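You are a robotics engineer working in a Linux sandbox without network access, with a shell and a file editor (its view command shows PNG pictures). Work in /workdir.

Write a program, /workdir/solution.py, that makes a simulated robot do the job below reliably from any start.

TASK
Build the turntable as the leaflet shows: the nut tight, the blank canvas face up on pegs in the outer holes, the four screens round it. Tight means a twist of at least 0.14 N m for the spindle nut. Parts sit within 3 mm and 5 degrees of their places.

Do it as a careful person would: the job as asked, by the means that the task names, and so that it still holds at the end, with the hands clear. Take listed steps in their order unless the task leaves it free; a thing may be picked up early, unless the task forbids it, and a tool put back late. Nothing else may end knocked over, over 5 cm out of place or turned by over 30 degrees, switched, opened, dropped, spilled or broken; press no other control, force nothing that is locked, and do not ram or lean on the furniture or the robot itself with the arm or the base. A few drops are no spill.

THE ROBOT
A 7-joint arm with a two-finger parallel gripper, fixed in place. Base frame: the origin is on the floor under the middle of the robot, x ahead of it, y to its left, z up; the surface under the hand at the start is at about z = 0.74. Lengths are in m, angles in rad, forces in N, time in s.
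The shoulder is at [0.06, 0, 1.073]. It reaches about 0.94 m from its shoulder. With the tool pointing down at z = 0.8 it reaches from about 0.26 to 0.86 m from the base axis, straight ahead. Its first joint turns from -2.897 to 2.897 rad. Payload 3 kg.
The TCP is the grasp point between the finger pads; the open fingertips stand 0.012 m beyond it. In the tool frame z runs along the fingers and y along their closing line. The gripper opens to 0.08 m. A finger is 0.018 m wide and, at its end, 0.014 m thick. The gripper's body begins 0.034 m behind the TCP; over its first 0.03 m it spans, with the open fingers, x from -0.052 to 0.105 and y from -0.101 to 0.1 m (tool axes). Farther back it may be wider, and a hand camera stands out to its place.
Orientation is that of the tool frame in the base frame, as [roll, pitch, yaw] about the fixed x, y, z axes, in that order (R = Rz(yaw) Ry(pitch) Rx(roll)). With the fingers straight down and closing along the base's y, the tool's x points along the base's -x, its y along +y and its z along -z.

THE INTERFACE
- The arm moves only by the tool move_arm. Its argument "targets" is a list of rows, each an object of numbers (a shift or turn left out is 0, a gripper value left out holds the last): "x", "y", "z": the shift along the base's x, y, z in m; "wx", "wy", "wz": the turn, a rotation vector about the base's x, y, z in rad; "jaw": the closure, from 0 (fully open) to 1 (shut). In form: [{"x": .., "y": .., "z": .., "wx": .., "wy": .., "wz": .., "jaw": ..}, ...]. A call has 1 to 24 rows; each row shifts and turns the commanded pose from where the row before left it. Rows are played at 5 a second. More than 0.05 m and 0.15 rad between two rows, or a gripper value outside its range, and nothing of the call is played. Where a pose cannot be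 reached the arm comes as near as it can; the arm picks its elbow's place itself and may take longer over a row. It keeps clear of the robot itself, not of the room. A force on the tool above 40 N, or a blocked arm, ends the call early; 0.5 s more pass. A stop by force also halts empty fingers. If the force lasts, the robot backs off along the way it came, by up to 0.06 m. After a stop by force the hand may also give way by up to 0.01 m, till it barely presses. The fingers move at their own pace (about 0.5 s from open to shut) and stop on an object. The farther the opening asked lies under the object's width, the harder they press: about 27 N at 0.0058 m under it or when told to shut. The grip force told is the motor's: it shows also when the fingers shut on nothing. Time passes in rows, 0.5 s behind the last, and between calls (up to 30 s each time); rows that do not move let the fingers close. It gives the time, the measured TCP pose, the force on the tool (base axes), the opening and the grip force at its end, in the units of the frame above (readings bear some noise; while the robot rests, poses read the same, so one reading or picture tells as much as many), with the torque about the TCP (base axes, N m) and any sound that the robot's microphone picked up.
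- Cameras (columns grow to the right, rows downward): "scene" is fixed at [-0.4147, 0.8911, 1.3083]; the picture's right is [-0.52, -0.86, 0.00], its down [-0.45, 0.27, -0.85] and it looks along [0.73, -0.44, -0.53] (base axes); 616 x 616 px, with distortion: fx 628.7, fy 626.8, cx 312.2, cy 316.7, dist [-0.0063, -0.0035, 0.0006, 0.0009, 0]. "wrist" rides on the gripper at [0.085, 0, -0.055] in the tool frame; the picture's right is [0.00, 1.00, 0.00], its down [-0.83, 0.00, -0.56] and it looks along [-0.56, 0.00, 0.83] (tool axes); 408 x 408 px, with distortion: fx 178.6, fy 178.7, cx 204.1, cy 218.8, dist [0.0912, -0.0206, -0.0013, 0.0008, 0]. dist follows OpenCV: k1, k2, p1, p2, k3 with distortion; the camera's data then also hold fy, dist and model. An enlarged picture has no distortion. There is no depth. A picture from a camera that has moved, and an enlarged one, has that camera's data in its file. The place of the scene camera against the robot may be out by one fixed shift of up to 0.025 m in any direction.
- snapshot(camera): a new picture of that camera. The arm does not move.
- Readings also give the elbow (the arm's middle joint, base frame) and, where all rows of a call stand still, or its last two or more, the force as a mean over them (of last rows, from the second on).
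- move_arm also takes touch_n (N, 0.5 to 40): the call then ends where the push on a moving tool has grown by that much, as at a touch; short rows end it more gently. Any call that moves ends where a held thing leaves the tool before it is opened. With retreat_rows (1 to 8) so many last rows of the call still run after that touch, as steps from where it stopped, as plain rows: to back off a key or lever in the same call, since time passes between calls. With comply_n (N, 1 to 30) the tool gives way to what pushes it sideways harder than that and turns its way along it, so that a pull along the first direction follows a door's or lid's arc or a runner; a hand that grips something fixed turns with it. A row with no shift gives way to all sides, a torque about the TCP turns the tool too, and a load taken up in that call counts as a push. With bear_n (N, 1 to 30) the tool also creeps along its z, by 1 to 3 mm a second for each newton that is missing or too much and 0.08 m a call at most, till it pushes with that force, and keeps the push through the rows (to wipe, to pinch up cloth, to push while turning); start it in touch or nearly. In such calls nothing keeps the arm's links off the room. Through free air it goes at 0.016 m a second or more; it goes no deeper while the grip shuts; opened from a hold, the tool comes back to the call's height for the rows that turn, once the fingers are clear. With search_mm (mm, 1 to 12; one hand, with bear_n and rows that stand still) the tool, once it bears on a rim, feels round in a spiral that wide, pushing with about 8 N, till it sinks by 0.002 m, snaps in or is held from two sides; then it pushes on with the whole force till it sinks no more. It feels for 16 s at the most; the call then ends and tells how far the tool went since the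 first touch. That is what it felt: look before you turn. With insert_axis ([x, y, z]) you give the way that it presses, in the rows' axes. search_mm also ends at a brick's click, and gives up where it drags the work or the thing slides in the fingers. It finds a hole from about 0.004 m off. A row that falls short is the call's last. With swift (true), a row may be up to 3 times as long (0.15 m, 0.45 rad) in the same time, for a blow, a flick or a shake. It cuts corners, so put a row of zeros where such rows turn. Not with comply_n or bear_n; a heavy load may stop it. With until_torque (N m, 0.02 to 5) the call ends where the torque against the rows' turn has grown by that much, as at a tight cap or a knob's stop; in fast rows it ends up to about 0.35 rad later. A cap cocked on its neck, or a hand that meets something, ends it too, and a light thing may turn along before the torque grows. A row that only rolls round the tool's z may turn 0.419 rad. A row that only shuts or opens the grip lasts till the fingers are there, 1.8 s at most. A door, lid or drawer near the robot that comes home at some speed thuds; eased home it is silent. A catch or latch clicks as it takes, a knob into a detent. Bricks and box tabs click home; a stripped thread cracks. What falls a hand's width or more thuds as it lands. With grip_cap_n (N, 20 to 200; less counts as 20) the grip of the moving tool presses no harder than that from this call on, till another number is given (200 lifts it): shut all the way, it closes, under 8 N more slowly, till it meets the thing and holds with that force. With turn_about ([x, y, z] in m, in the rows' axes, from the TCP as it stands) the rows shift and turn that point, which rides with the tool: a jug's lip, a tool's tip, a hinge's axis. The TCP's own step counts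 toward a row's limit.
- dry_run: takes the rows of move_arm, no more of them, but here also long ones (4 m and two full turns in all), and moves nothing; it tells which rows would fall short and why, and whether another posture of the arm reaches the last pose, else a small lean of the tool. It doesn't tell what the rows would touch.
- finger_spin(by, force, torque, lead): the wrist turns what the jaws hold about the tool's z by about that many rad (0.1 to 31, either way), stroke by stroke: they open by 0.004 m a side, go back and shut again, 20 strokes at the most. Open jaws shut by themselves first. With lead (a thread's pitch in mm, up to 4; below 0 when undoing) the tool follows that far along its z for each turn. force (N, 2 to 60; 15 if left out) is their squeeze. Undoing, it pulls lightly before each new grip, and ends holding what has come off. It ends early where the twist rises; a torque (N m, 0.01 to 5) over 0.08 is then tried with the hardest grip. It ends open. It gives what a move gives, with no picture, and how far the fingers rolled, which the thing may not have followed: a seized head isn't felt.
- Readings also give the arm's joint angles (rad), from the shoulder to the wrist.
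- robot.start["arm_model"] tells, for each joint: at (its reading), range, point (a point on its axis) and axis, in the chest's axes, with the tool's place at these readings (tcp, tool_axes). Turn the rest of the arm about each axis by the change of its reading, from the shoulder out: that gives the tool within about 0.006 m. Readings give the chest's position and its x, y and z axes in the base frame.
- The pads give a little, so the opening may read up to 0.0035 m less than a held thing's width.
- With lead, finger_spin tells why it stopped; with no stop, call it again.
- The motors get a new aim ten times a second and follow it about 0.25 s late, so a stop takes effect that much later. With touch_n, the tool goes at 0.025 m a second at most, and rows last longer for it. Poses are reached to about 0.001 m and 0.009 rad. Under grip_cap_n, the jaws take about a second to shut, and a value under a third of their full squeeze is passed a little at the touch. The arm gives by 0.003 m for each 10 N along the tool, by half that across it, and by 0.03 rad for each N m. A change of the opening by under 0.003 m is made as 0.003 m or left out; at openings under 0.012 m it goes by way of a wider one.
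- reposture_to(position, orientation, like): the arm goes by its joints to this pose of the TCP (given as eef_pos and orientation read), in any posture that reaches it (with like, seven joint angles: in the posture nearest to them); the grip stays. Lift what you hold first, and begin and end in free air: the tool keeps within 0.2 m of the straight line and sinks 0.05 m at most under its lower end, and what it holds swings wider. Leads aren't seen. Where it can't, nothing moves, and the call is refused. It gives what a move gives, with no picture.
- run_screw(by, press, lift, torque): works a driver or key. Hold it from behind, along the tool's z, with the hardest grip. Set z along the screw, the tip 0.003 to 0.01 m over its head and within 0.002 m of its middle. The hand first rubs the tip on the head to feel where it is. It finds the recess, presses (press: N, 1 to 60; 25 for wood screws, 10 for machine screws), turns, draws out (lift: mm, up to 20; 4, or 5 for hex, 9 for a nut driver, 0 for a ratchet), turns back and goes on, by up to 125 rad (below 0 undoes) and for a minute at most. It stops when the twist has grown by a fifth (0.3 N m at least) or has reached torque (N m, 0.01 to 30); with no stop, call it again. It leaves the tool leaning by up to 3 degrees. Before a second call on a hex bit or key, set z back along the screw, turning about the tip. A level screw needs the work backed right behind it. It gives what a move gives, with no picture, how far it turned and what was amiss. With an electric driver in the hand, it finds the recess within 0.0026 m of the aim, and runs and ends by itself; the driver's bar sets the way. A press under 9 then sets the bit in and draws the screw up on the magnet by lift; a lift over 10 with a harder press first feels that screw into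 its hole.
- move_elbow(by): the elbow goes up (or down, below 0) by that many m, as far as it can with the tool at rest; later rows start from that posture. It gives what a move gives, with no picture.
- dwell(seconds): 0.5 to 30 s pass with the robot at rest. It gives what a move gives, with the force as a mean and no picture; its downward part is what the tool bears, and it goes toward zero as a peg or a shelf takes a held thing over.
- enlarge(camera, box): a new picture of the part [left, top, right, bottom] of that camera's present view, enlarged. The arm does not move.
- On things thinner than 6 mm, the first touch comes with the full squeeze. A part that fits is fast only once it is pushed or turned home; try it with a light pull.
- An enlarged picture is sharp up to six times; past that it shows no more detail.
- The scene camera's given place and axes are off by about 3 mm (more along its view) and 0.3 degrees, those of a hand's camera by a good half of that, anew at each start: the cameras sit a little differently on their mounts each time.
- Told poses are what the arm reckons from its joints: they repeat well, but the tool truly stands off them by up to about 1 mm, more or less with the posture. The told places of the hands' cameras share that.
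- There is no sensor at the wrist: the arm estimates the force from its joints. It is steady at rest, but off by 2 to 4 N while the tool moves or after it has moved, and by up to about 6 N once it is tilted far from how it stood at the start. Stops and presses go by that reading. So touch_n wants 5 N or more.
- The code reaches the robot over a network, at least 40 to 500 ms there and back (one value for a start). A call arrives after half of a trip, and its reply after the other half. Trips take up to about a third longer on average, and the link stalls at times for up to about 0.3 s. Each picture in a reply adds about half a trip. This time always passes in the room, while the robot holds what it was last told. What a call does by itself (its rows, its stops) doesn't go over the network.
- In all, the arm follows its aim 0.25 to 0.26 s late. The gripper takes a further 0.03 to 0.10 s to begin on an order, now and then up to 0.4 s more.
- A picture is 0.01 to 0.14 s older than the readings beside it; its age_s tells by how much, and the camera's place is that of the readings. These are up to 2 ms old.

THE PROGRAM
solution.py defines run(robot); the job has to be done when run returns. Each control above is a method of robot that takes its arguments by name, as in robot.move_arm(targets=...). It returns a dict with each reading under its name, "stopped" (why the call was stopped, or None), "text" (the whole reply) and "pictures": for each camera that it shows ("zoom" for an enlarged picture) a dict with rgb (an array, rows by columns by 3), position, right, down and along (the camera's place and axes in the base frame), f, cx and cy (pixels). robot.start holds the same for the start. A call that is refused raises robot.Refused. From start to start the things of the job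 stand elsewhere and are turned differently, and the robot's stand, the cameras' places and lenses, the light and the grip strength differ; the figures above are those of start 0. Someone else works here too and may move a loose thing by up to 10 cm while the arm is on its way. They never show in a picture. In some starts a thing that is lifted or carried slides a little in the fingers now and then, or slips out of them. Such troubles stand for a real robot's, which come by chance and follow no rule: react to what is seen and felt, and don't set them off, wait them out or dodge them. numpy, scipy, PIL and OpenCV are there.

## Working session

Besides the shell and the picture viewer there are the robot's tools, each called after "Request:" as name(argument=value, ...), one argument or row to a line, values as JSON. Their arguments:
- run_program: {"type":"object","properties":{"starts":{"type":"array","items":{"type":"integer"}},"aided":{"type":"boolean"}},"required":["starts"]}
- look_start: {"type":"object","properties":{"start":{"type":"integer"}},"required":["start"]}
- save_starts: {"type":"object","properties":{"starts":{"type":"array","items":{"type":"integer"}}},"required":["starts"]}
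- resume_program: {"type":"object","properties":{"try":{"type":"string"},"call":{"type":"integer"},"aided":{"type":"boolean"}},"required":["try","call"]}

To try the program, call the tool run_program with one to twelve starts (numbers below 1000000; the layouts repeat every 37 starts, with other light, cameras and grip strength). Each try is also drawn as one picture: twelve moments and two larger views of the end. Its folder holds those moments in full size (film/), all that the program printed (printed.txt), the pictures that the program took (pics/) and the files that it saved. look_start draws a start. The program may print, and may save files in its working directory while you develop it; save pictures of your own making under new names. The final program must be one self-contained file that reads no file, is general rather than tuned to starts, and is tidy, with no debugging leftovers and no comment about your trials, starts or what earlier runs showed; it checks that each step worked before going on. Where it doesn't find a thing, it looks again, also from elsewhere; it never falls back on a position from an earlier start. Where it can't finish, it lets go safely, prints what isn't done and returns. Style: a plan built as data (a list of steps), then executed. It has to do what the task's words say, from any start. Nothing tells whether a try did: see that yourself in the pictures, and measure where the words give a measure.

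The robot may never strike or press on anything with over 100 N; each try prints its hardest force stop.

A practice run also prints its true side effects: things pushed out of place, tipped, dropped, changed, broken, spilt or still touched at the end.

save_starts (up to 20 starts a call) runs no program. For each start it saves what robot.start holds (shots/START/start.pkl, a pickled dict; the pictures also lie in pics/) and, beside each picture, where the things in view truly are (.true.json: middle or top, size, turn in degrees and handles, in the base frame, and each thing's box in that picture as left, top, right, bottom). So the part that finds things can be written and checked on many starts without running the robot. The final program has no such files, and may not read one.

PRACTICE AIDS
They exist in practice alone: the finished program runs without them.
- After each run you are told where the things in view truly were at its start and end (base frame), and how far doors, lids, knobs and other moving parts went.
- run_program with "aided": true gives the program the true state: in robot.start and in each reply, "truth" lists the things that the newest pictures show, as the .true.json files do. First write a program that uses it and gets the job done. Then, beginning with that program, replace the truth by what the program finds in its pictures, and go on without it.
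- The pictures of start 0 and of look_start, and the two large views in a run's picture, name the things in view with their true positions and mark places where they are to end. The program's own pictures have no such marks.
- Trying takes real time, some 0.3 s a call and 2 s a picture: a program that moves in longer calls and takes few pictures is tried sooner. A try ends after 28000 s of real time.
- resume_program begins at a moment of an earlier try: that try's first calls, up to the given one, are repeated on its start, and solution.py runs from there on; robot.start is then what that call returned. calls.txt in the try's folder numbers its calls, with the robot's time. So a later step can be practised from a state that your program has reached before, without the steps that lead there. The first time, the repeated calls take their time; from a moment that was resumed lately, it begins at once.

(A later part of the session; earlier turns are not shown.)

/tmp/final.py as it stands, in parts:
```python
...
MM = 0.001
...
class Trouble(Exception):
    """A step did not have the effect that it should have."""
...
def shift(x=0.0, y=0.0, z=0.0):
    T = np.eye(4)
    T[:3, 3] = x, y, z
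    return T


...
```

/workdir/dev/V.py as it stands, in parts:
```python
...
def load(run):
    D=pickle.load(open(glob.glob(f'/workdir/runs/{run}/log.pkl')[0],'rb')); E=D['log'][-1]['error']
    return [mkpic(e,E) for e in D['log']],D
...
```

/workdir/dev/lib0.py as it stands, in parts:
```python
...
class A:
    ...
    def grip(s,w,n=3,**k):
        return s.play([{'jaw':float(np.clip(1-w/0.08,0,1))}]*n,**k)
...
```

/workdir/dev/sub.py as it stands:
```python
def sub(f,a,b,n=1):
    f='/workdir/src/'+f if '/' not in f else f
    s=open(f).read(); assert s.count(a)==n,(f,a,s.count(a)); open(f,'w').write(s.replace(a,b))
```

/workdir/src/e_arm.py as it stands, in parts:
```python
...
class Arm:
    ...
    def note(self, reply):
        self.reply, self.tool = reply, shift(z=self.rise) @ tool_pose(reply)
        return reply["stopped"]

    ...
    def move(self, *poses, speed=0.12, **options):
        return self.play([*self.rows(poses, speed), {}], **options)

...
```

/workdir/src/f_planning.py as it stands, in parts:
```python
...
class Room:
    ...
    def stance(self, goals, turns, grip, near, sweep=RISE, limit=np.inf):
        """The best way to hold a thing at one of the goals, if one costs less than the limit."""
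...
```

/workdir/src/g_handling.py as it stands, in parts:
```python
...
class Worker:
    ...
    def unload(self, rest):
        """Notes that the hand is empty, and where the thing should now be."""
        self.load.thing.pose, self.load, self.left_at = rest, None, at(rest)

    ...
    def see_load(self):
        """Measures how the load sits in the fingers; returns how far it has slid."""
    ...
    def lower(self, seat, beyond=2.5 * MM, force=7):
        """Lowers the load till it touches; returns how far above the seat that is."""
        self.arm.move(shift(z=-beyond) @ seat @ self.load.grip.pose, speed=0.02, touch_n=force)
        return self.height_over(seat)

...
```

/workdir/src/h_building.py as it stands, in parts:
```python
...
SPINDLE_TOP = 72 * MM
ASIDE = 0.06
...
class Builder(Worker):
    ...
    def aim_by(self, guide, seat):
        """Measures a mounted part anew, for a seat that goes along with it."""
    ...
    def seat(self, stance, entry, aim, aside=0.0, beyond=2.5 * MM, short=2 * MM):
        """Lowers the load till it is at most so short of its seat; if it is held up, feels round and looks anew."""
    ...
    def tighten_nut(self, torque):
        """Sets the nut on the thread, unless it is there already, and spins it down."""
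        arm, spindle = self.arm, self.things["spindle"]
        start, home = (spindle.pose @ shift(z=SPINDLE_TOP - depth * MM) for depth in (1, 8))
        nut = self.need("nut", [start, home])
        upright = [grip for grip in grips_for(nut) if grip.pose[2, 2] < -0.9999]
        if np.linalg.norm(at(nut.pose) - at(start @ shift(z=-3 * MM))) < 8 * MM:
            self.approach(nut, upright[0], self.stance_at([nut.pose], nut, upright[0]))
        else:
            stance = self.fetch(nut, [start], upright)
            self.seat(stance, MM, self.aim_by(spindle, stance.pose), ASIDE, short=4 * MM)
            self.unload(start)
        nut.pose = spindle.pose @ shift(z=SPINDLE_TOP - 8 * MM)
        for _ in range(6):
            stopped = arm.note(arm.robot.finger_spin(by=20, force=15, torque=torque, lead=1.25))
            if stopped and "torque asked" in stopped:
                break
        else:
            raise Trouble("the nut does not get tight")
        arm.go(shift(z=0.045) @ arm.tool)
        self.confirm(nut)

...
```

Request:
resume_program(
  try="055_start370",
  call=236,
)

```text
start 370: the program ran to its end; ended at 310 s after 5 calls; force stops 0; side effects: none; picture: runs/061_start370/film.png
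truly, at the start (base frame, m): turntable base middle [0.369, 0.457, 0.776], turned -46.0 degrees; slide ring middle [0.48, 0.196, 0.746], turned -50.0 degrees; hub middle [0.51, 0.266, 0.756], turned -142.0 degrees; yellow arm middle [0.525, 0.147, 0.747], turned 45.0 degrees; orange arm middle [0.581, 0.132, 0.747], turned 45.0 degrees; brass collar middle [0.653, 0.103, 0.744], turned -114.0 degrees; canvas peg middle [0.399, 0.215, 0.763], turned -146.0 degrees; canvas peg middle [0.39, 0.159, 0.763], turned 123.0 degrees; canvas peg middle [0.735, 0.268, 0.752], turned 136.0 degrees; canvas peg middle [0.614, -0.034, 0.763], turned -145.0 degrees; blank canvas middle [0.179, 0.596, 0.798], turned -45.0 degrees; splash screen middle [0.028, 0.747, 0.799], turned 45.0 degrees; splash screen middle [0.05, 0.725, 0.799], turned 45.0 degrees; splash screen middle [0.074, 0.701, 0.799], turned 45.0 degrees; splash screen middle [0.095, 0.68, 0.799], turned 45.0 degrees; spindle nut middle [0.609, 0.044, 0.748], turned 77.0 degrees
truly, at the end (base frame, m): turntable base middle [0.369, 0.457, 0.776], turned -46.0 degrees; slide ring middle [0.369, 0.457, 0.76], turned -62.0 degrees; hub middle [0.37, 0.457, 0.782], turned -135.0 degrees; yellow arm middle [0.37, 0.457, 0.787], turned 45.0 degrees; orange arm middle [0.37, 0.457, 0.787], turned 135.0 degrees; brass collar middle [0.369, 0.457, 0.798], turned -70.0 degrees; canvas peg middle [0.399, 0.215, 0.763], turned -146.0 degrees; canvas peg middle [0.39, 0.159, 0.763], turned 123.0 degrees; canvas peg middle [0.614, -0.034, 0.763], turned -145.0 degrees; blank canvas middle [0.179, 0.596, 0.798], turned -45.0 degrees; splash screen middle [0.028, 0.747, 0.799], turned 45.0 degrees; splash screen middle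 [0.05, 0.725, 0.799], turned 45.0 degrees; splash screen middle [0.074, 0.701, 0.799], turned 45.0 degrees; splash screen middle [0.095, 0.68, 0.799], turned 45.0 degrees; spindle nut middle [0.369, 0.457, 0.818], turned 122.0 degrees; leaflet middle [0.55, 0.722, 0.873], turned -54.0 degrees
start None [0.3676 0.4569 0.8257] [-1.1, 0.8, 0.0] [0.14, -0.08, 0.26] 0.0293 -2.515
slid 0.006951880289981076 [0.3739 0.4606 0.8129]
over stopped in row 5: the force on the tool changed by as much as was asked; the commanded pose now lies on the row's line, as far along as the tool got [0.3648 0.4546 0.8254] [0.6, -0.4, -0.3] [0.23, -0.08, 0.19] 0.0291 -2.501
0.001709723639293781
spin (None, 6.004) [0.3688 0.4564 0.8239] [-0.1, 0.6, 0.1] [0.11, -0.13, 0.15] 0.0449 0.195
```

```bash
cd /workdir && cp -r src /tmp/src_bak9 && PYTHONPATH=dev python - <<'EOF'
from sub import sub
sub('h_building.py', '''            self.seat(stance, MM, self.aim_by(spindle, stance.pose), ASIDE, short=4 * MM)
            self.unload(start)
        nut.pose = spindle.pose @ shift(z=SPINDLE_TOP - 8 * MM)
        for _ in range(6):
            stopped = arm.note(arm.robot.finger_spin(by=20, force=15, torque=torque, lead=1.25))
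            if stopped and "torque asked" in stopped:
                break
        else:
            raise Trouble("the nut does not get tight")
''', '''            seat = self.seat(stance, MM, self.aim_by(spindle, stance.pose), ASIDE, short=4 * MM)
            if self.see_load() > 2.5 * MM:
                arm.move(shift(z=3 * MM) @ seat @ self.load.grip.pose, speed=0.01, touch_n=8)
                self.lower(seat)
            self.unload(start)
        nut.pose = spindle.pose @ shift(z=SPINDLE_TOP - 8 * MM)
        for _ in range(6):
            stopped = arm.note(arm.robot.finger_spin(by=20, force=15, torque=torque, lead=1.25)) or ""
            if "torque asked" in stopped:
                break
            if "nothing" in stopped:
                raise Trouble("the nut has left the spindle")
        else:
            raise Trouble("the nut does not get tight")
''')
EOF
cat src/i_canvas.py src/j_screens.py
```

```text
# ---------------------------------------------------------------- the canvas

STAND_EDGE = shift(65 * MM), 19 * DEG


def side_grip(side):
    """The tool in the canvas's frame: from -x, beside the stand, and turned out to clear the base's posts."""
    tool = from_axes((0, side, 0), (0, 0, side), (1, 0, 0), (0, 0, 0))
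    return flat(-64 * MM, side * 48.5 * MM, CANVAS_THICK / 2, side * 5 * DEG) @ tool


def peg_line(grip):
    """The line on which a tipped canvas touches the two pegs that are farthest from the hand."""
    return turn(z=-np.sign(grip[1, 3]) * np.pi / 4) @ shift(60.5 * MM), 21 * DEG


def tipped(rest, hinge, share=1.0):
    """A canvas tipped from its rest by a share of the angle; a hinge is a frame and an angle about its y."""
    frame, angle = hinge
    return rest @ frame @ turn(y=share * angle) @ inv(frame)


def tipping(rest, hinge, grip, count=18):
    """The hand's poses and openings from beside a level canvas to a flat grip on the tipped one.

    The gripper's body is too wide for a level grip so near the table. So the hand comes in steeply,
    and flattens as its lower pad raises the canvas's edge.
    """
    below = -np.sign(grip[2, 1])

    def hand(share, drop=0.0, slack=4.5 * MM):
        pitch = (1 - share) * 45 * DEG
        opening = (CANVAS_THICK + 18 * MM * np.sin(pitch) + slack) / np.cos(pitch)
        heel = tipped(rest, hinge, share) @ grip @ shift(0, below * CANVAS_THICK / 2, -6 * MM)
        return shift(z=-drop) @ heel @ turn(x=-below * pitch) @ shift(0, -below * opening / 2, 6 * MM), opening

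    under, wide = hand(0, 4 * MM, 12 * MM)
    outside = shift(*-28 * MM * rest[:3, 0]) @ under
    return [(outside, wide), (under, wide), hand(0, 2 * MM, 7 * MM), *map(hand, np.linspace(0, 1, count))]


class CanvasLayer(Builder):
    """Takes the canvas from its stand to the pegs; way_in is set while the open fingers are at its edge."""
    way_in = None

    def way_cost(self, rest, hinge, grip, near):
        """What a tipping way costs, and the postures above its open and its shut end."""
        room, way = self.room(self.things["canvas"]), tipping(rest, hinge, grip, 4)
        tools = [shift(z=HOVER) @ way[0][0], *[tool for tool, _ in way], shift(z=HOVER) @ way[-1][0]]
        gaps = [room.hand_gaps([tool], opening, opening, RISE[:1])[0] for tool, opening in way]
        crowded = crowding(np.min(gaps, axis=0))
        cost, posture = room.reach(tools, near) if np.isfinite(crowded) else (np.inf, None)
        return crowded + cost, posture

    def canvas_seat(self, quarters):
        return self.things["yellow arm"].pose @ flat(0, 0, 34 * MM, quarters * np.pi / 2)

    def plan_canvas(self):
        """The best way to take the canvas: its pose, the grip, the arm's posture and the side of the cross."""
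        plans, near = [], self.arm.joints
        for grip in map(side_grip, (-1, 1)):
            puts = [self.way_cost(self.canvas_seat(k), peg_line(grip), grip, near)[0] for k in range(4)]
            for rest in (self.stand_pose() @ turn(z=k * np.pi) for k in range(2)):
                cost, posture = self.way_cost(rest, STAND_EDGE, grip, near)
                plans.append((cost + min(puts), rest, grip, posture, np.argmin(puts)))
        cost, *plan = min(plans, key=lambda plan: plan[0])
        if np.isinf(cost):
            raise Trouble("there is no way to take the canvas")
        return plan

    def take_canvas(self, canvas, grip, posture):
        arm, (outside, opening) = self.arm, tipping(canvas.pose, STAND_EDGE, grip)[0]
        arm.jaws(opening)
        self.travel(posture)
        self.sight(canvas, outside)
        (outside, _), (under, _), *raising = self.way_in = tipping(canvas.pose, STAND_EDGE, grip)
        arm.go(outside, MM, touch_n=8)
        arm.go(under, MM, touch_n=8)
        arm.follow(raising, touch_n=15)
        arm.jaws(0, grip_cap_n=40)
        if not CANVAS_THICK / 2 < arm.width < CANVAS_THICK + 2 * MM:
            raise Trouble("the fingers did not get the canvas")
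        self.load, self.way_in = Load(canvas, Grip(grip, arm.width, 0.02), canvas.pose), None
        arm.go(shift(z=0.05) @ arm.tool, speed=0.05)

    def draw_out(self):
        """Lets the canvas down and takes the fingers from its edge, back along their way in."""
        (outside, _), *way = self.way_in
        if np.linalg.norm(at(self.arm.tool) - at(outside)) > np.linalg.norm(at(self.arm.tool) - at(way[0][0])):
            self.arm.follow(way[::-1], touch_n=15)
        self.arm.go(outside, touch_n=8)
        self.way_in = None

    def back_off(self):
        if self.way_in:
            self.draw_out()
        super().back_off()

    def level_canvas(self, seat, hinge):
        """Sets the tipped canvas on its hinge line, lets it down and draws the fingers out."""
        arm, load = self.arm, self.load
        if self.lower(seat, 0, force=6) > 5 * MM:
            raise Trouble("the canvas is held up")
        rest = seat @ inv(tipped(np.eye(4), hinge))
        self.way_in = tipping(rest, hinge, load.grip.pose)
        self.unload(rest)
        self.draw_out()
        arm.go(shift(z=0.07) @ arm.tool)

    def lay_canvas(self):
        seats = [self.canvas_seat(0)]
        arm, canvas = self.arm, self.need("canvas", seats)
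        if self.arrived(canvas, seats, 8 * MM):
            return
        canvas.pose, grip, posture, quarters = self.plan_canvas()
        self.take_canvas(canvas, grip, posture)
        rest, hinge = self.canvas_seat(quarters), peg_line(grip)
        seat, posture = tipped(rest, hinge), self.way_cost(rest, hinge, grip, arm.joints)[1]
        stance = Stance(0, seat, arm.chain.solve(shift(z=HOVER) @ seat @ grip, posture)[0], 0)
        guide = self.things[BARS[1 - quarters % 2]]
        self.level_canvas(self.bring(stance, 16 * MM, self.aim_by(guide, seat)), hinge)
        self.mounted.append("canvas")

    def put_back(self):
        load = self.load
        if load.thing.shape is not CANVAS:
            return super().put_back()
        seat = tipped(load.source, STAND_EDGE)
        self.visit(shift(z=HOVER) @ seat @ load.grip.pose)
        self.arm.go(shift(z=0.02) @ seat @ load.grip.pose, FINE)
        return self.level_canvas(seat, STAND_EDGE)

    def nudge(self, side):
        """Pushes the canvas's -x side into line, with a finger on either side of the peg."""
        arm = self.arm
        tools = [side @ pointing_down((-84.1 * MM, 0, 16 * MM), heading) for heading in (0, np.pi)]
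        back = shift(*-12 * MM * side[:3, 0])
        start = shift(z=-0.06) @ self.visit(*[shift(z=0.06) @ back @ tool for tool in tools])
        arm.go(start, FINE, touch_n=7)
        arm.move(inv(back) @ start, speed=0.02, touch_n=7)
        arm.go(back @ arm.tool)
        arm.go(shift(z=0.06) @ arm.tool)

    def centre_canvas(self):
        """The cones leave the canvas some play: pushes it to the middle unless it is there already."""
        def centred(within):
            self.measure_base()
            self.see_cross()
            return self.sits(self.things["canvas"], self.canvas_seat(0), play=7 * MM, within=within)

        self.arm.jaws(0.07)
        if not centred(1.4 * MM):
            for k in range(4):
                self.nudge(self.canvas_seat(k))
            if not centred(2.2 * MM):
                raise Trouble("the canvas does not sit right")


# ---------------------------------------------------------------- the screens

BASE_SLOTS = [turn(z=k * np.pi / 2) @ shift(0, 124.2 * MM, 14 * MM) for k in range(4)]
POST_HEIGHT = 50 * MM


def board_warmth(pose, picture):
    """The screens look alike from slot to slot; the wood under them tells where the rack ends."""
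    board = carry(pose, box(np.arange(-70, 71, 5), np.arange(-60, 61, 5), (0,)))
    red, _, blue = sample(picture.rgb, picture.project(board)[None])[0].T
    return np.log((red + 3) / (blue + 3)).mean()


class ScreenSetter(CanvasLayer):
    """Takes the screens from their rack to the slots of the base."""

    def find_screens(self):
        """Tells the screens in the rack apart, from close above it."""
        rack = self.need("rack")
        self.visit(*[rack.pose @ turn(z=a) @ pointing_down((x, 0, 0.2), 0) for a in (0, np.pi) for x in (-0.05, -0.1)])
        picture = self.arm.picture(corners(self.things.pop("rack")), 0.04)
        rack.pose = max((rack.pose @ shift(y=y * MM) for y in (-32, 0, 32)), key=lambda T: board_warmth(T, picture))
        snap(rack, [picture], (), 12 * MM, 3 * DEG, blur=3.5)
        if fit_resting(rack, [picture], leeway(rack), ()) < 0.3:
            raise Trouble("the rack is not where it was")
        self.things["rack"] = replace(rack, shape=RACK)
        self.things.update({name: Thing(name, SCREEN, rack.pose @ slot) for name, slot in zip(SCREENS, RACK_SLOTS)})

    def aim_at_slot(self, seat):
        base = self.things["base"]
        relative = inv(base.pose) @ seat

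        def aim(pictures):
            posts = carry(base.pose @ relative, grid((-0.124, 0.124), (0,), (0, POST_HEIGHT)))
            pictures += [self.picture(posts, 0.02), self.picture(posts[:2], 0.02)]
            self.locate(base, pictures, np.r_[1.5 * MM, 1.5 * MM, 0.4 * MM, 0, 0, 0.005],
                        3 * MM * (len(pictures) == 2))
            return base.pose @ relative
        return aim

    def set_screen(self, name):
        """Lowers a screen into free slots; one that left the fingers over its slots is only looked at."""
        base, screen = self.things["base"], self.need(name)
        seats = [base.pose @ slot for slot in BASE_SLOTS if self.vacant(base.pose @ slot, SCREENS)]
        home = self.things["rack"].pose @ RACK_SLOTS[SCREENS.index(name)]
        below = min([home, *seats], key=lambda seat: np.linalg.norm((at(seat) - at(screen.pose))[:2]))
        if self.load or below is home:
            screen.pose = home @ shift(np.clip(carry(inv(home), at(screen.pose))[0], -0.02, 0.02))
            stance = self.fetch(screen, seats)
            aim = self.aim_at_slot(stance.pose)
            self.release(self.seat(stance, POST_HEIGHT + 4 * MM, aim, beyond=8 * MM, short=12 * MM))
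            self.arm.go(shift(*0.5 * (at(base.pose) - at(screen.pose))[:2], 0.04) @ self.arm.tool)
        else:
            screen.pose = below
            self.look_down(0.25)
        self.confirm(screen, play=2.5 * MM, within=5 * MM)

    def inspect(self):
        """Looks once more at the canvas and the screens, and takes the hand away."""
        self.arm.jaws(0.08)
        self.look_down(0.3)
        wrong = [name for name in ("canvas", *SCREENS)
                 if not self.sits(self.things[name], self.things[name].pose, play=2.5 * MM, within=5 * MM)]
        if wrong:
            raise Trouble("not seen in place: " + ", ".join(wrong))
```

```bash
cd /workdir && cat runs/055_start369/printed.txt | cut -c1-200 | tail -8; grep -n "sits screen\|inspect" runs/055_start369/trace.txt | cut -c1-200; echo; cat runs/055_start372/printed.txt | cut -c1-200 | tail -8; cat dev/hook.py
```

```text
last look: not seen in place: screen 3
251: 898.6 c516 sits screen 1 p155 sh 0.67 d [-0.2  0.4 -0. ] [ 0.1  0.  -0. ] at [0.2538 0.4885 0.754 ] 
266: 947.5 c553 sits screen 2 p165 sh 0.63 d [ 1.6  0.9 -0.4] [ 0.2 -0.1  0.1] at [0.4295 0.4792 0.7536] 
281:1001.5 c593 sits screen 3 p175 sh 0.65 d [ 0.7 -0.2 -0.3] [-0.4 -0.1 -0. ] at [0.4192 0.3039 0.7537] 
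296:1049.0 c627 sits screen 4 p185 sh 0.68 d [-0.3 -1.3 -0.2] [-1.2  1.  -0.1] at [0.243  0.3113 0.7538] 
298:1053.4 c632 sits screen 1 p187 sh 0.70 d [ 1.  -2.4  0.3] [-0.8 -0.4 -0.1] at [0.2539 0.4856 0.7543] 
299:1053.4 c633 sits screen 2 p188 sh 0.71 d [ 0.2 -1.9  0.1] [-0.7  0.5 -0.1] at [0.4284 0.4766 0.7541] 
300:1053.4 c634 sits screen 3 p189 sh 0.35 d [ 1.8  2.2 -0.2] [-0.3 -0.2 -1.2] at [0.4205 0.3053 0.7538] 
301:1053.4 c635 sits screen 4 p190 sh 0.70 d [ 0.1 -1.3  1.1] [-0.9  0.8 -0.2] at [0.2434 0.3113 0.7551] 
309:1104.6 c685 sits screen 1 p221 sh 0.64 d [-1.6  0.4  0.6] [ 0.7  0.6 -0.1] at [0.2512 0.4894 0.7546] 
310:1104.6 c686 sits screen 2 p222 sh 0.61 d [-0.9 -1.2  0.6] [-0.6  0.6 -0.1] at [0.4273 0.478  0.7546] 
311:1104.6 c687 sits screen 3 p223 sh 0.67 d [ 0.5 -0.1  0.8] [-0.4 -0.3 -0. ] at [0.4188 0.3037 0.7548] 
312:1104.6 c688 sits screen 4 p224 sh 0.64 d [-0.4 -0.6  0.5] [-0.6  1.1 -0.1] at [0.2426 0.313  0.7545] 

peg 4 in an outer hole: there is no way to take the peg 4


# ---- development hook
import pickle, time, traceback, sys
LOG = []; FITS = []; TAG = ['']; EXTRA = {}; TRACE = []; LAST = {}
def rss():
    import resource; return resource.getrusage(resource.RUSAGE_SELF).ru_maxrss // 1024
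def trace(*a): TRACE.append(f"{LAST.get('t',0):6.1f} c{LAST.get('n',0)} " + ' '.join(str(x) for x in a))
class Spy:
    def __init__(s, r): s.r = r; s.start = r.start; s.Refused = r.Refused
    def __getattr__(s, n):
        def call(**k):
            try: r = getattr(s.r, n)(**k)
            except s.Refused as e: trace('    Refused', n, str(e)[:300], np.round(k.get('position', 0), 3), np.round(k.get('like', 0), 2), 'from', LAST.get('q')); raise
            LAST['q'] = r.get('joint angles', LAST.get('q')); LAST['n'] = LAST.get('n', 0) + 1; LAST['t'] = r.get('time_s', LAST.get('t', 0))
            if r.get('truth'): LAST['truth'] = r['truth']
            odd = {a: b for a, b in r.items() if b and a not in ('time_s','eef_pos','orientation','force','torque','width','finger_force','joint angles','elbow','chest position','chest axes','text','pictures','truth','mean force','mean torque','stops so far') and not a.startswith(('joints allow','stopped in row'))}
            if odd.get('stopped'): odd['stopped'] = odd['stopped'][:60]
            if odd: trace('   ', n, odd, 'tcp', np.round(r.get('eef_pos', 0), 4), 'F', r.get('force'), 'w', r.get('width'))
            return r
        return call
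_crop = Arm.crop
def _logged(self, middle, size):
    p = _crop(self, middle, size); p.n = len(LOG); p.truth = LAST.get('truth')
    LOG.append(dict(rgb=cv2.imencode('.png', np.uint8(p.rgb))[1], f=p.f, centre=p.centre, tool=p.tool, mount=p.mount, opening=p.opening, error=self.error, q=self.joints, tag=TAG[0], truth=p.truth))
    return p
Arm.crop = _logged
_fit = fit
def fit(thing, pictures, spread, others=(), axes=None, **k):
    before = thing.pose; sh = _fit(thing, pictures, spread, others, axes, **k)
    who = sys._getframe(1).f_code.co_name
    if who == 'fit_resting': who = sys._getframe(2).f_code.co_name
    if who not in ('settle', 'find_in_hand'): report(who, thing, before, pictures, sh, others, axes)
    return sh
_fih = find_in_hand
def find_in_hand(thing, picture):
    before = thing.pose; sh = _fih(thing, picture); report('see_load', thing, before, [picture], sh, (), picture.tool); return sh
def report(who, thing, before, pictures, sh, others, axes):
    if 1:
        who = sys._getframe(4).f_code.co_name if who == 'locate' else who
        W = LAST['b'].things.get(thing.name); ref = W.pose if W is not None and W is not thing else before
        if who == 'see_load': ref = pictures[-1].tool @ inv(LAST['b'].load.grip.pose)
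        F = axes if who == 'see_load' else moved_to(axes if axes is not None else np.eye(4), at(ref)); d = untwist(inv(F) @ thing.pose @ inv(ref) @ F)
        tr = ''
        if pictures[-1].truth:
            c = carry(thing.pose, (thing.shape.corners.min(0) + thing.shape.corners.max(0)) / 2)
            t = min(pictures[-1].truth, key=lambda t: np.linalg.norm(c - t['centre']))
            if thing.name != 'spindle': tr = f"| true-est {((t['centre'] - c) * 1e3).round(1)} tilt {t['tilt']}"
        trace(f'{who} {thing.name} p{pictures[-1].n} sh {sh:.2f} d', (d[:3] * 1e3).round(1), (d[3:] / DEG).round(1), 'at', at(thing.pose).round(4), tr)
        FITS.append(dict(who=who, solids=thing.shape.solids if thing.name == 'canvas' else None, name=thing.name, pose=thing.pose, ref=ref, pics=[p.n for p in pictures], share=sh, others=[(t.name, t.pose) for t in others]))
def _wrap(cls, name, after=None):
    f = getattr(cls, name)
    def g(self, *a, **k):
        LAST['b'] = self; TAG[0] = name
        try: r = f(self, *a, **k)
        except Trouble as e: trace('!!', name, e); raise
        if after: trace(name, after(self, r, *a, **k))
        return r
    setattr(cls, name, g)
_wrap(Worker, '__init__')
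_wrap(Worker, 'look_over_table', lambda b, r, *a: ' '.join(f"{n}{'(L)' * int(lies(t))}{'(A)' * int(t.astray)}{at(t.pose)[:3 if t.astray else 2].round(3)}" for n, t in b.things.items() if n not in b.mounted))
_wrap(Worker, 'lower', lambda b, r, *a, **k: f'left {r*1e3:.1f}')
_wrap(Worker, 'take', lambda b, r, t, g, s: f'{t.name} lean {np.arctan2(-g.pose[2,0],-g.pose[2,2])/DEG:.0f} cost {s.cost:.1f} w {b.arm.width} F {b.arm.reply["finger_force"]}')
_wrap(CanvasLayer, 'take_canvas', lambda b, *a: f'w {b.arm.width} F {b.arm.reply["finger_force"]}')
for _n in ('travel', 'release', 'move_aside'): _wrap(Worker, _n)
_wrap(CanvasLayer, 'nudge', lambda b, *a: f'F {b.arm.reply["force"]}')
_ft = Worker.follow_turn
def _follow(self, picture, *a):
    y = yaw_of(self.things['hub'].pose) if 'hub' in self.mounted else None; _ft(self, picture, *a)
    if y is not None:
        t = [t['yaw'] for t in picture.truth or [] if t['name'] in ('yellow arm' if 'yellow arm' in self.mounted else 'hub')]; z = yaw_of(self.things['hub'].pose)
        trace(f"follow p{picture.n} by {wrap(z - y) / DEG:.1f} off base {wrap(z - yaw_of(self.things['base'].pose), np.pi / 2) / DEG:.1f} err {wrap(t[0] * DEG - z, np.pi / 2) / DEG if t else 0:.1f}")
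Worker.follow_turn = _follow
_run = run
def run(robot):
    np.set_printoptions(precision=4, suppress=True, linewidth=170)
    t0 = time.process_time()
    import faulthandler; faulthandler.enable(open('fault.txt', 'w'))
    try: _run(Spy(robot))
    except BaseException: trace(traceback.format_exc()); print(traceback.format_exc()[-600:])
    finally:
        trace('cpu', time.process_time() - t0, 'rss', rss())
        b = LAST['b']
        pickle.dump(dict(log=LOG, fits=FITS, things=[(n, t.pose) for n, t in b.things.items()], mounted=b.mounted, **EXTRA), open('log.pkl', 'wb')); open('trace.txt', 'w').write('\n'.join(TRACE) + '\n')
_print = print
def print(*a):
    if sys.exc_info()[0] is ValueError: trace('ValueError', traceback.format_exc())
    _print(*a)
```

```bash
cd /workdir && grep -n "peg 4\|!!\|move_aside" runs/055_start372/trace.txt | cut -c1-420 | head -40
```

```text
1:  28.2 c41 look_over_table canvas[0.284 0.632] leaflet[0.617 0.642] holder[0.756 0.317] rack[0.166 0.75 ] yellow arm[0.654 0.223] orange arm[0.677 0.162] hub[0.887 0.175] slide ring[0.516 0.246] nut[0.75  0.042] collar[0.704 0.07 ] peg 1[0.734 0.135] peg 2[0.595 0.258] peg 3[0.736 0.337] peg 4[0.783 0.299] stand[0.284 0.632]
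180: 688.7 c378 look_over_table leaflet[0.617 0.642] holder[0.756 0.317] rack[0.166 0.75 ] stand[0.284 0.632] canvas[0.284 0.632] peg 4[0.774 0.299]
185: 747.5 c391 sight peg 4 p146 sh 0.60 d [-0.1 -0.1 -0.4] [ 0.  0. -0.] at [0.7742 0.2987 0.7716] 
186: 747.5 c391 sight peg 4 p146 sh 0.60 d [-0.1 -0.1 -0.4] [ 0.  0. -0.] at [0.7742 0.2987 0.7716] 
187: 749.5 c393 sight peg 4 p147 sh 0.59 d [ 0.  -0.2 -0.2] [ 0.  0. -0.] at [0.7742 0.2985 0.7718] 
188: 749.5 c393 sight peg 4 p147 sh 0.59 d [ 0.  -0.2 -0.2] [ 0.  0. -0.] at [0.7742 0.2985 0.7718] 
189: 749.5 c393 sight peg 4 p147 sh 0.58 d [-0.1  0.  -0.1] [0. 0. 0.] at [0.7741 0.2986 0.7719] 
190: 761.4 c402 see_load peg 4 p148 sh 0.60 d [-0.1 -0.   0.2] [-0.3 -0.  -0. ] at [0.7743 0.2984 0.8007] 
191: 761.4 c402 take peg 4 lean 0 cost 2.4 w 0.0228 F 33.3
192: 770.2 c407 see_load peg 4 p149 sh 0.48 d [-0.1 -0.   0.1] [-0.1  0.  -0. ] at [0.4026 0.5191 0.8566] 
196: 774.0 c410 see_load peg 4 p151 sh 0.55 d [-0.  0. -0.] [ 0.1 -0.  -0. ] at [0.4023 0.5196 0.8263] 
199: 784.6 c418 sits peg 4 p153 sh 0.64 d [ 0.7  0.4 -0.2] [ 0.  -0.1  0. ] at [0.4024 0.52   0.8038] 
```

```bash
cd /workdir && sed -n 172,186p runs/055_start372/trace.txt | cut -c1-300; cat src/f_planning.py; cat dev/V.py
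```

```text
 645.2 c332 follow p113 by 2.0 off base 0.4 err 0.0
 645.2 c332 aim orange arm p113 sh 0.54 d [ 0.6 -1.   0.1] [-0.   0.  -0.1] at [0.458  0.4616 0.7801] 
 645.2 c332 aim orange arm p113 sh 0.53 d [ 0.7 -1.1  0.1] [-0.   0.  -0.1] at [0.458  0.4617 0.7801] 
 648.9 c334 see_load peg 3 p114 sh 0.47 d [-0.1  0.   0.1] [ 0.1 -0.   0. ] at [0.5134 0.4042 0.8272] 
 648.9 c335 aim orange arm p115 sh 0.53 d [ 0.4 -0.   0.1] [-0.  0. -0.] at [0.4578 0.4619 0.7801] 
 655.7 c338 lower left -1.0
 661.3 c343 sits peg 3 p116 sh 0.56 d [ 0.2 -0.2 -0.1] [ 0.1 -0.1  0. ] at [0.5135 0.4041 0.8039] 
 688.7 c378 follow p126 by -1.0 off base -0.7 err 0.0
 688.7 c378 look_over_table leaflet[0.617 0.642] holder[0.756 0.317] rack[0.166 0.75 ] stand[0.284 0.632] canvas[0.284 0.632] peg 4[0.774 0.299]
 724.5 c385 measure_base base p144 sh 0.76 d [-0.6  0.2 -0.1] [ 0. -0. -0.] at [0.4572 0.4617 0.7399] 
 724.5 c385 measure_base base p144 sh 0.76 d [-0.6  0.2 -0.1] [ 0. -0. -0.] at [0.4572 0.4617 0.7399] 
 724.5 c385 measure_base base p144 sh 0.76 d [-0.   0.  -0.1] [ 0. -0. -0.] at [0.4572 0.4617 0.7399] 
 729.5 c388 follow p145 by 0.0 off base -0.7 err 0.0
 747.5 c391 sight peg 4 p146 sh 0.60 d [-0.1 -0.1 -0.4] [ 0.  0. -0.] at [0.7742 0.2987 0.7716] 
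 747.5 c391 sight peg 4 p146 sh 0.60 d [-0.1 -0.1 -0.4] [ 0.  0. -0.] at [0.7742 0.2987 0.7716] 


# ---------------------------------------------------------------- planning

# Boxes round the hand in the tool's frame, mirrored in y; those of a finger count from its pad.
JAW = np.array([[(-9.5, 9.5), (0, 14.5), (-6, 12)], [(-9.5, 9.5), (7, 20), (-12.5, -7)],
                [(-10.5, 10.5), (10, 27), (-34, -12.5)]]) * MM
BODY = np.array([[(-33, 33), (0, 103), (-128, -33)], [(-53, -32), (0, 20), (-82, -34)],
                 [(32, 60), (0, 14), (-128, -62)], [(60, 117), (0, 22), (-97, -54)],
                 [(82, 103), (0, 22), (-60, -44)]]) * MM
RISE = np.outer((0, 6, 14, 26, 45, 70), UP) * MM
HOVER = 0.1


@dataclass(eq=False)
class Grip:
    """The tool's pose in a thing's frame, the jaws' openings on it and round it, and its drawback."""
    pose: np.ndarray
    width: float
    opening: float
    cost: float = 0.0


@dataclass(eq=False)
class Stance:
    """One way for the arm to hold a thing at a pose; posture is that above it."""
    cost: float
    pose: np.ndarray
    posture: np.ndarray
    goal: int


def low_grip(lean, x=0.0, clear=2 * MM):
    """The tool's pose with the lowest corner of its pads just clear of a thing's underside."""
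    height = clear + 12 * MM * np.cos(lean) + 9.5 * MM * abs(np.sin(lean))
    return pointing_down((x - 3 * MM * np.sin(lean), 0, height), 0, lean)


def peg_grip(lean):
    """Keeps the pads clear of the arm when the peg is seated, and of the table when it lies."""
    c, s = abs(np.cos(lean)), abs(np.sin(lean))
    aside = 12 * s + 9.5 * c - 10 if s > 0.6 else 3 * s
    return pointing_down(np.array([-np.sign(lean) * aside, 0, 12 * c + 9.5 * s - 7.3]) * MM, 0, lean)


def screen_grip(lean, past):
    """Off the middle of the top edge, so far that the camera looks down past the screen's end."""
    return pointing_down(np.array([101 * np.cos(33 * DEG - lean) - 116 - past, 0, 95]) * MM, 0, lean)


def grips_for(thing):
    """The grips that suit a thing, the best first; the last of the slants is for the very end of the arm's reach."""
    leans = np.array([0, 12, -12, 22, -22, 32, -42]) * DEG
    slants = [*[(a, 0) for a in leans], (leans[-1], 7)]
    if thing.shape is PEG:
        leans = np.r_[leans, np.array([45, 50, -62, -68, 70, 90, -90]) * DEG]
        poses = [(peg_grip(a), abs(a) * 2) for a in leans]
    elif thing.shape in (YELLOW, ORANGE):
        poses = [(low_grip(a, x * MM), abs(a) * 3 + abs(x + 30) / 60) for a in leans for x in (-42, 42, -66, 66)]
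    elif thing.shape is HUB:
        poses = [(turn(z=(45 + off) * DEG) @ low_grip(a, x * MM, 7 * MM), abs(a) * 3 + x + (off / 22) ** 2)
                 for a, x in slants for off in (0, -12, 12, -30, 30, 45)]
    elif thing.shape is SCREEN:
        grips = [Grip(screen_grip(a * DEG, past), 3 * MM, 15 * MM, abs(a) / 15 + past / 12)
                 for a in (0, 8, -8, 16, -16) for past in (15, 35, 55)]
        return sorted(grips, key=lambda grip: grip.cost)
    else:
        poses = [(low_grip(a, x * MM, (3 if thing.shape is NUT else 2) * MM), abs(a) * 3 + x) for a, x in slants]
    width = np.ptp(thing.shape.corners[:, 1])
    grips = [Grip(pose, width, width + room * MM, cost + extra)
             for pose, cost in poses for room, extra in ((12, 0), (6, 1.2))]
    if thing.shape is PEG and lies(thing):
        by_its_tips = shift(z=0.6 * MM) @ turn(x=np.pi / 2) @ shift(z=-7 * MM)
        grips.append(Grip(by_its_tips, 47 * MM, 59 * MM, 9))
    return sorted(grips, key=lambda grip: grip.cost)


def turns_of(thing):
    """The turns about its own axis that leave a thing as it is."""
    period = kind_of(thing.name).period
    return [turn(z=yaw) for yaw in np.arange(0, 2 * np.pi - 0.01, period or 15 * DEG)]


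def spokes(length, count):
    return [carry(turn(z=k * 2 * np.pi / count), (length, 0, 0)) for k in range(count)]


def slides_for(thing):
    """The ways to draw a thing along: one that lies only rolls, and a tall one would tip."""
    if lies(thing):
        return [far * MM * unit(np.cross(thing.pose[:3, 2], UP)) for far in (-12, 12)]
    return [] if thing.shape in (PEG, SCREEN) else spokes(0.03, 8)


class Room:
    """What the arm has to keep clear of."""

    def __init__(self, chain, things):
        self.chain = chain
        self.cloud = np.concatenate([np.zeros((1, 3)), *[carry(t.pose, t.shape.skin) for t in things]])
        self.tree = cKDTree(self.cloud)

    def hand_gaps(self, tools, width, opening, sweep=RISE):
        """For each pose, the gaps of the hand's boxes to things and to the table, while it sweeps."""
        boxes = np.r_[JAW + np.array([(0, 0), (width / 2, opening / 2), (0, 0)]), BODY]
        corners = np.concatenate([grid(x, (-y[1], y[1]), z) for x, y, z in boxes])
        low, high = np.float32(boxes).transpose(2, 0, 1)[:, :, :, None]
        gaps = []
        for tool in tools:
            lowest = carry(tool, corners)[:, 2].reshape(len(boxes), -1).min(1) - TABLE
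            near = self.tree.query_ball_point(carry(tool, (0.02, 0, -0.06)), 0.16) if lowest.min() > 0 else []
            local = np.float32(carry(inv(tool), (self.cloud[near, None] - sweep).reshape(-1, 3)))
            local[:, 1] = np.abs(local[:, 1])
            local = local[(local[:, 2] < 0.03) & ((local[:, 2] < -0.015) | (np.abs(local[:, 0]) < 0.03))].T.copy()
            outside = np.maximum(np.maximum(low - local, local - high), 0)
            gap = np.sqrt((outside ** 2).sum(1).min(1, initial=1))
            gaps.append(np.minimum(gap, np.where((lowest > MM) & (np.arange(len(boxes)) == 0), 1, lowest)))
        return np.array(gaps)

    def link_gaps(self, postures):
        """For each posture, the gap that wrist and forearm leave."""
        tools, points, _ = self.chain.forward(postures)
        wrist = [tools[:, :3, 3] - back * tools[:, :3, 2] for back in (0.14, 0.22)]
        line = np.stack([*wrist, points[:, 5], points[:, 3]], 1)
        balls = np.concatenate([line[:, :-1] + s * np.diff(line, axis=1) for s in np.arange(0, 1, 0.2)], 1)
        return (np.minimum(self.tree.query(balls)[0], balls[..., 2] - TABLE) - np.tile((50, 60, 65), 5) * MM).min(1)

    def passes(self, way, opening, load):
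        """Whether the arm can go from posture to posture with its load (points in the tool's frame)."""
        postures = np.concatenate([np.linspace(a, b, 4 + int(np.abs(b - a).max() * 12)) for a, b in zip(way, way[1:])])
        tools = self.chain.forward(postures)[0]
        points = np.concatenate([carry(tool, load) for tool in tools])
        gaps = (self.tree.query(points)[0], points[:, 2] - TABLE, self.link_gaps(postures),
                self.hand_gaps(tools, 0, opening, RISE[:1]))
        return min(gap.min(initial=1) for gap in gaps) > 18 * MM

    def way(self, ends, opening, load):
        """Postures from above one end to above the other: as low as can be, or else drawn in toward the robot."""
        def shifted(postures, step):
            tools = np.array([shift(*step(at(tool))) @ tool for tool in self.chain.forward(postures)[0]])
            found = self.chain.solve(tools, postures, relax=False)
            return np.where(np.isnan(found), postures, found)

        for level in self.chain.forward(ends)[0][:, 2, 3].min() + np.arange(0, 0.3, 0.03):
            ends = shifted(ends, lambda point: max(level - point[2], 0) * UP)
            if self.passes(ends, opening, load):
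                return ends
        way = [ends[0], *shifted(ends, lambda point: 0.15 * unit((self.chain.shoulder - point)[:2])), ends[1]]
        if not self.passes(way, opening, load):
            raise Trouble("there is no free way for the arm")
        return way

    def reach(self, tools, near):
        """What it costs to pass through the poses, and the posture at the first of them."""
        for q in self.chain.postures(tools[-1], near):
            way = self.chain.solve(np.array(tools), [q] * len(tools), relax=False)
            if not np.isnan(way).any() and np.abs(way - q).max() < 0.9 and self.link_gaps(way).min() > 5 * MM:
                return self.chain.strain(way).max() + 0.1 * np.abs(way[0] - near).sum(), way[0]
        return np.inf, None

    def stance(self, goals, turns, grip, near, sweep=RISE, limit=np.inf):
        """The best way to hold a thing at one of the goals, if one costs less than the limit."""
        poses = [goal @ T for goal in goals for T in turns]
        tools = np.array([pose @ grip.pose for pose in poses])
        costs = crowding(self.hand_gaps(tools, grip.width, grip.opening, sweep)) + 30 * tools[:, 2, 1] ** 2
        best = None
        for k in np.argsort(costs, kind="stable"):
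            if costs[k] < limit:
                cost, posture = self.reach([shift(z=HOVER) @ tools[k], tools[k]], near)
                if costs[k] + cost < limit:
                    best, limit = Stance(costs[k] + cost, poses[k], posture, k // len(turns)), costs[k] + cost - 0.25
        return best

    def above(self, skin):
        """All that is higher than what a thing rests on."""
        return cKDTree(self.cloud[self.cloud[:, 2] > skin[:, 2].min() + 2 * MM])

    def way_out(self, thing):
        """The slide that frees a thing from under a neighbour before it is lifted."""
        if thing.shape is SCREEN or thing.astray:
            return np.zeros(3)
        skin = carry(thing.pose, thing.shape.skin)
        above = self.above(skin)
        slides = [np.zeros(3), *[slide for far in (5, 10, 15) for slide in spokes(far * MM, 12)]]
        gaps = np.array([above.query(skin + slide + RISE[:, None], distance_upper_bound=6 * MM)[0].min()
                         for slide in slides])
        merit = np.minimum(gaps, 6 * MM) - np.linalg.norm(slides, axis=1) / 4 - (gaps < 3 * MM)
        return slides[merit.argmax() if gaps[0] < 3 * MM <= gaps.max() else 0]

    def transfer(self, thing, goals, near, grips=None):
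        """The best grip for taking a thing to one of the goals, with the stances at both ends."""
        turns, best, limit = turns_of(thing), None, 30.0
        sweep = np.r_[RISE, RISE + self.way_out(thing)]
        sweep = np.unique(sweep, axis=0)
        for grip in grips or grips_for(thing):
            if grip.cost < limit:
                take = self.stance([thing.pose], turns, grip, near, sweep, limit - grip.cost)
                put = take and self.stance(goals, turns, grip, take.posture, RISE, limit - grip.cost - take.cost)
                if put:
                    best, limit = (grip, take, put), grip.cost + take.cost + put.cost - 0.5
        return best

    def take_cost(self, thing, near):
        plan = self.transfer(thing, [thing.pose], near)
        return plan[0].cost + plan[1].cost if plan else np.inf

    def drags(self, thing, slide):
        """The poses from which the shut fingertips can draw a thing so far; if it rolls, they go twice as far."""
        skin, rolls = carry(thing.pose, thing.shape.skin), int(lies(thing))
        top = np.r_[skin.mean(0)[:2], skin[:, 2].max() + 12 * MM] - slide / 2 * rolls
        headings = np.arctan2(slide[1], slide[0]) + np.arange(12) * np.pi / 6
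        tools = [pointing_down(top, heading, lean) for heading in headings for lean in (0, 38 * DEG)[:2 - rolls]]
        gaps = self.hand_gaps(tools, 0, 0, np.r_[RISE, RISE + slide * (1 + rolls)]).min(1)
        return [tool for tool, gap in zip(tools, gaps) if gap > 2 * MM]


def crowding(gaps):
    """A cost for each row of gaps: 0 where there is room, infinite where the hand does not fit."""
    return np.where(gaps.min(-1) < 1.2 * MM, np.inf, (np.maximum(0, 1 - gaps / (9 * MM)) ** 3 * 6).sum(-1))
import glob,pickle,sys,time,os,json
sys.path.insert(0,'/workdir/dev')
from show import sheet
for f in sorted(glob.glob('/workdir/src/[a-y]_*.py')): exec(compile(open(f).read(),f,'exec'))
np.set_printoptions(precision=4,suppress=True,linewidth=170)
def mkpic(e,error=None):
    p=Picture.__new__(Picture)
    p.rgb=np.float32(cv2.imdecode(e['rgb'],1)); p.f=e['f']; p.centre=e['centre']; p.tool=e['tool']; p.mount=e['mount']; p.opening=e['opening']; p._tensors={}; p.held=[]
    p.correct(e['error'] if error is None else error); p.tag=e['tag']; p.q=e['q']; return p
def load(run):
    D=pickle.load(open(glob.glob(f'/workdir/runs/{run}/log.pkl')[0],'rb')); E=D['log'][-1]['error']
    return [mkpic(e,E) for e in D['log']],D
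def draw(pic,things,others=(),k=2,gain=1,crop=None):
    im=cv2.resize(np.uint8(np.clip(255*(pic.rgb/255)**(1/gain),0,255)),None,fx=k,fy=k,interpolation=cv2.INTER_CUBIC)
    for t in things:
        pts,n=outline(t,pic,others,spacing=5)
        for u in (pic.project(pts)+.5)*k-.5: cv2.circle(im,tuple(np.int32(u*16)),14,(0,255,255),-1,cv2.LINE_AA,4)
    return im
def true_thing(t):
    n=t['name']; c=t['centre']; y=t['yaw']*DEG
    S={'turntable base':BASE,'slide ring':RING,'hub':HUB,'yellow arm':YELLOW,'orange arm':ORANGE,'brass collar':COLLAR,'spindle nut':NUT,'canvas peg':PEG,'blank canvas':CANVAS,'splash screen':SCREEN}[n]
    if n=='canvas peg': return Thing(n,S,flat(*c,y-np.pi/2)@turn(y=np.pi/2) if t['tilt']>45 else flat(*c,y))
    return Thing(n,S,flat(c[0],c[1],t['foot_top_z'][0],y))
def truths(s): return [true_thing(t) for t in json.load(open(f'/workdir/shots/{s%37}/pics/000_scene.true.json'))['things']]
def world(run):
    D=pickle.load(open(f'/workdir/runs/{run}/log.pkl','rb'))
    ch=Chain(pickle.load(open('/workdir/shots/9/start.pkl','rb')))
    SH = lambda n: {'spindle': SPINDLE, 'stand': STAND, 'screen': SCREEN, 'rack': FULL_RACK}.get(n.rstrip(' 1234')) or kind_of(n).shape
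    return D,ch,{n: Thing(n, SH(n), T) for n, T in D['things']}
```

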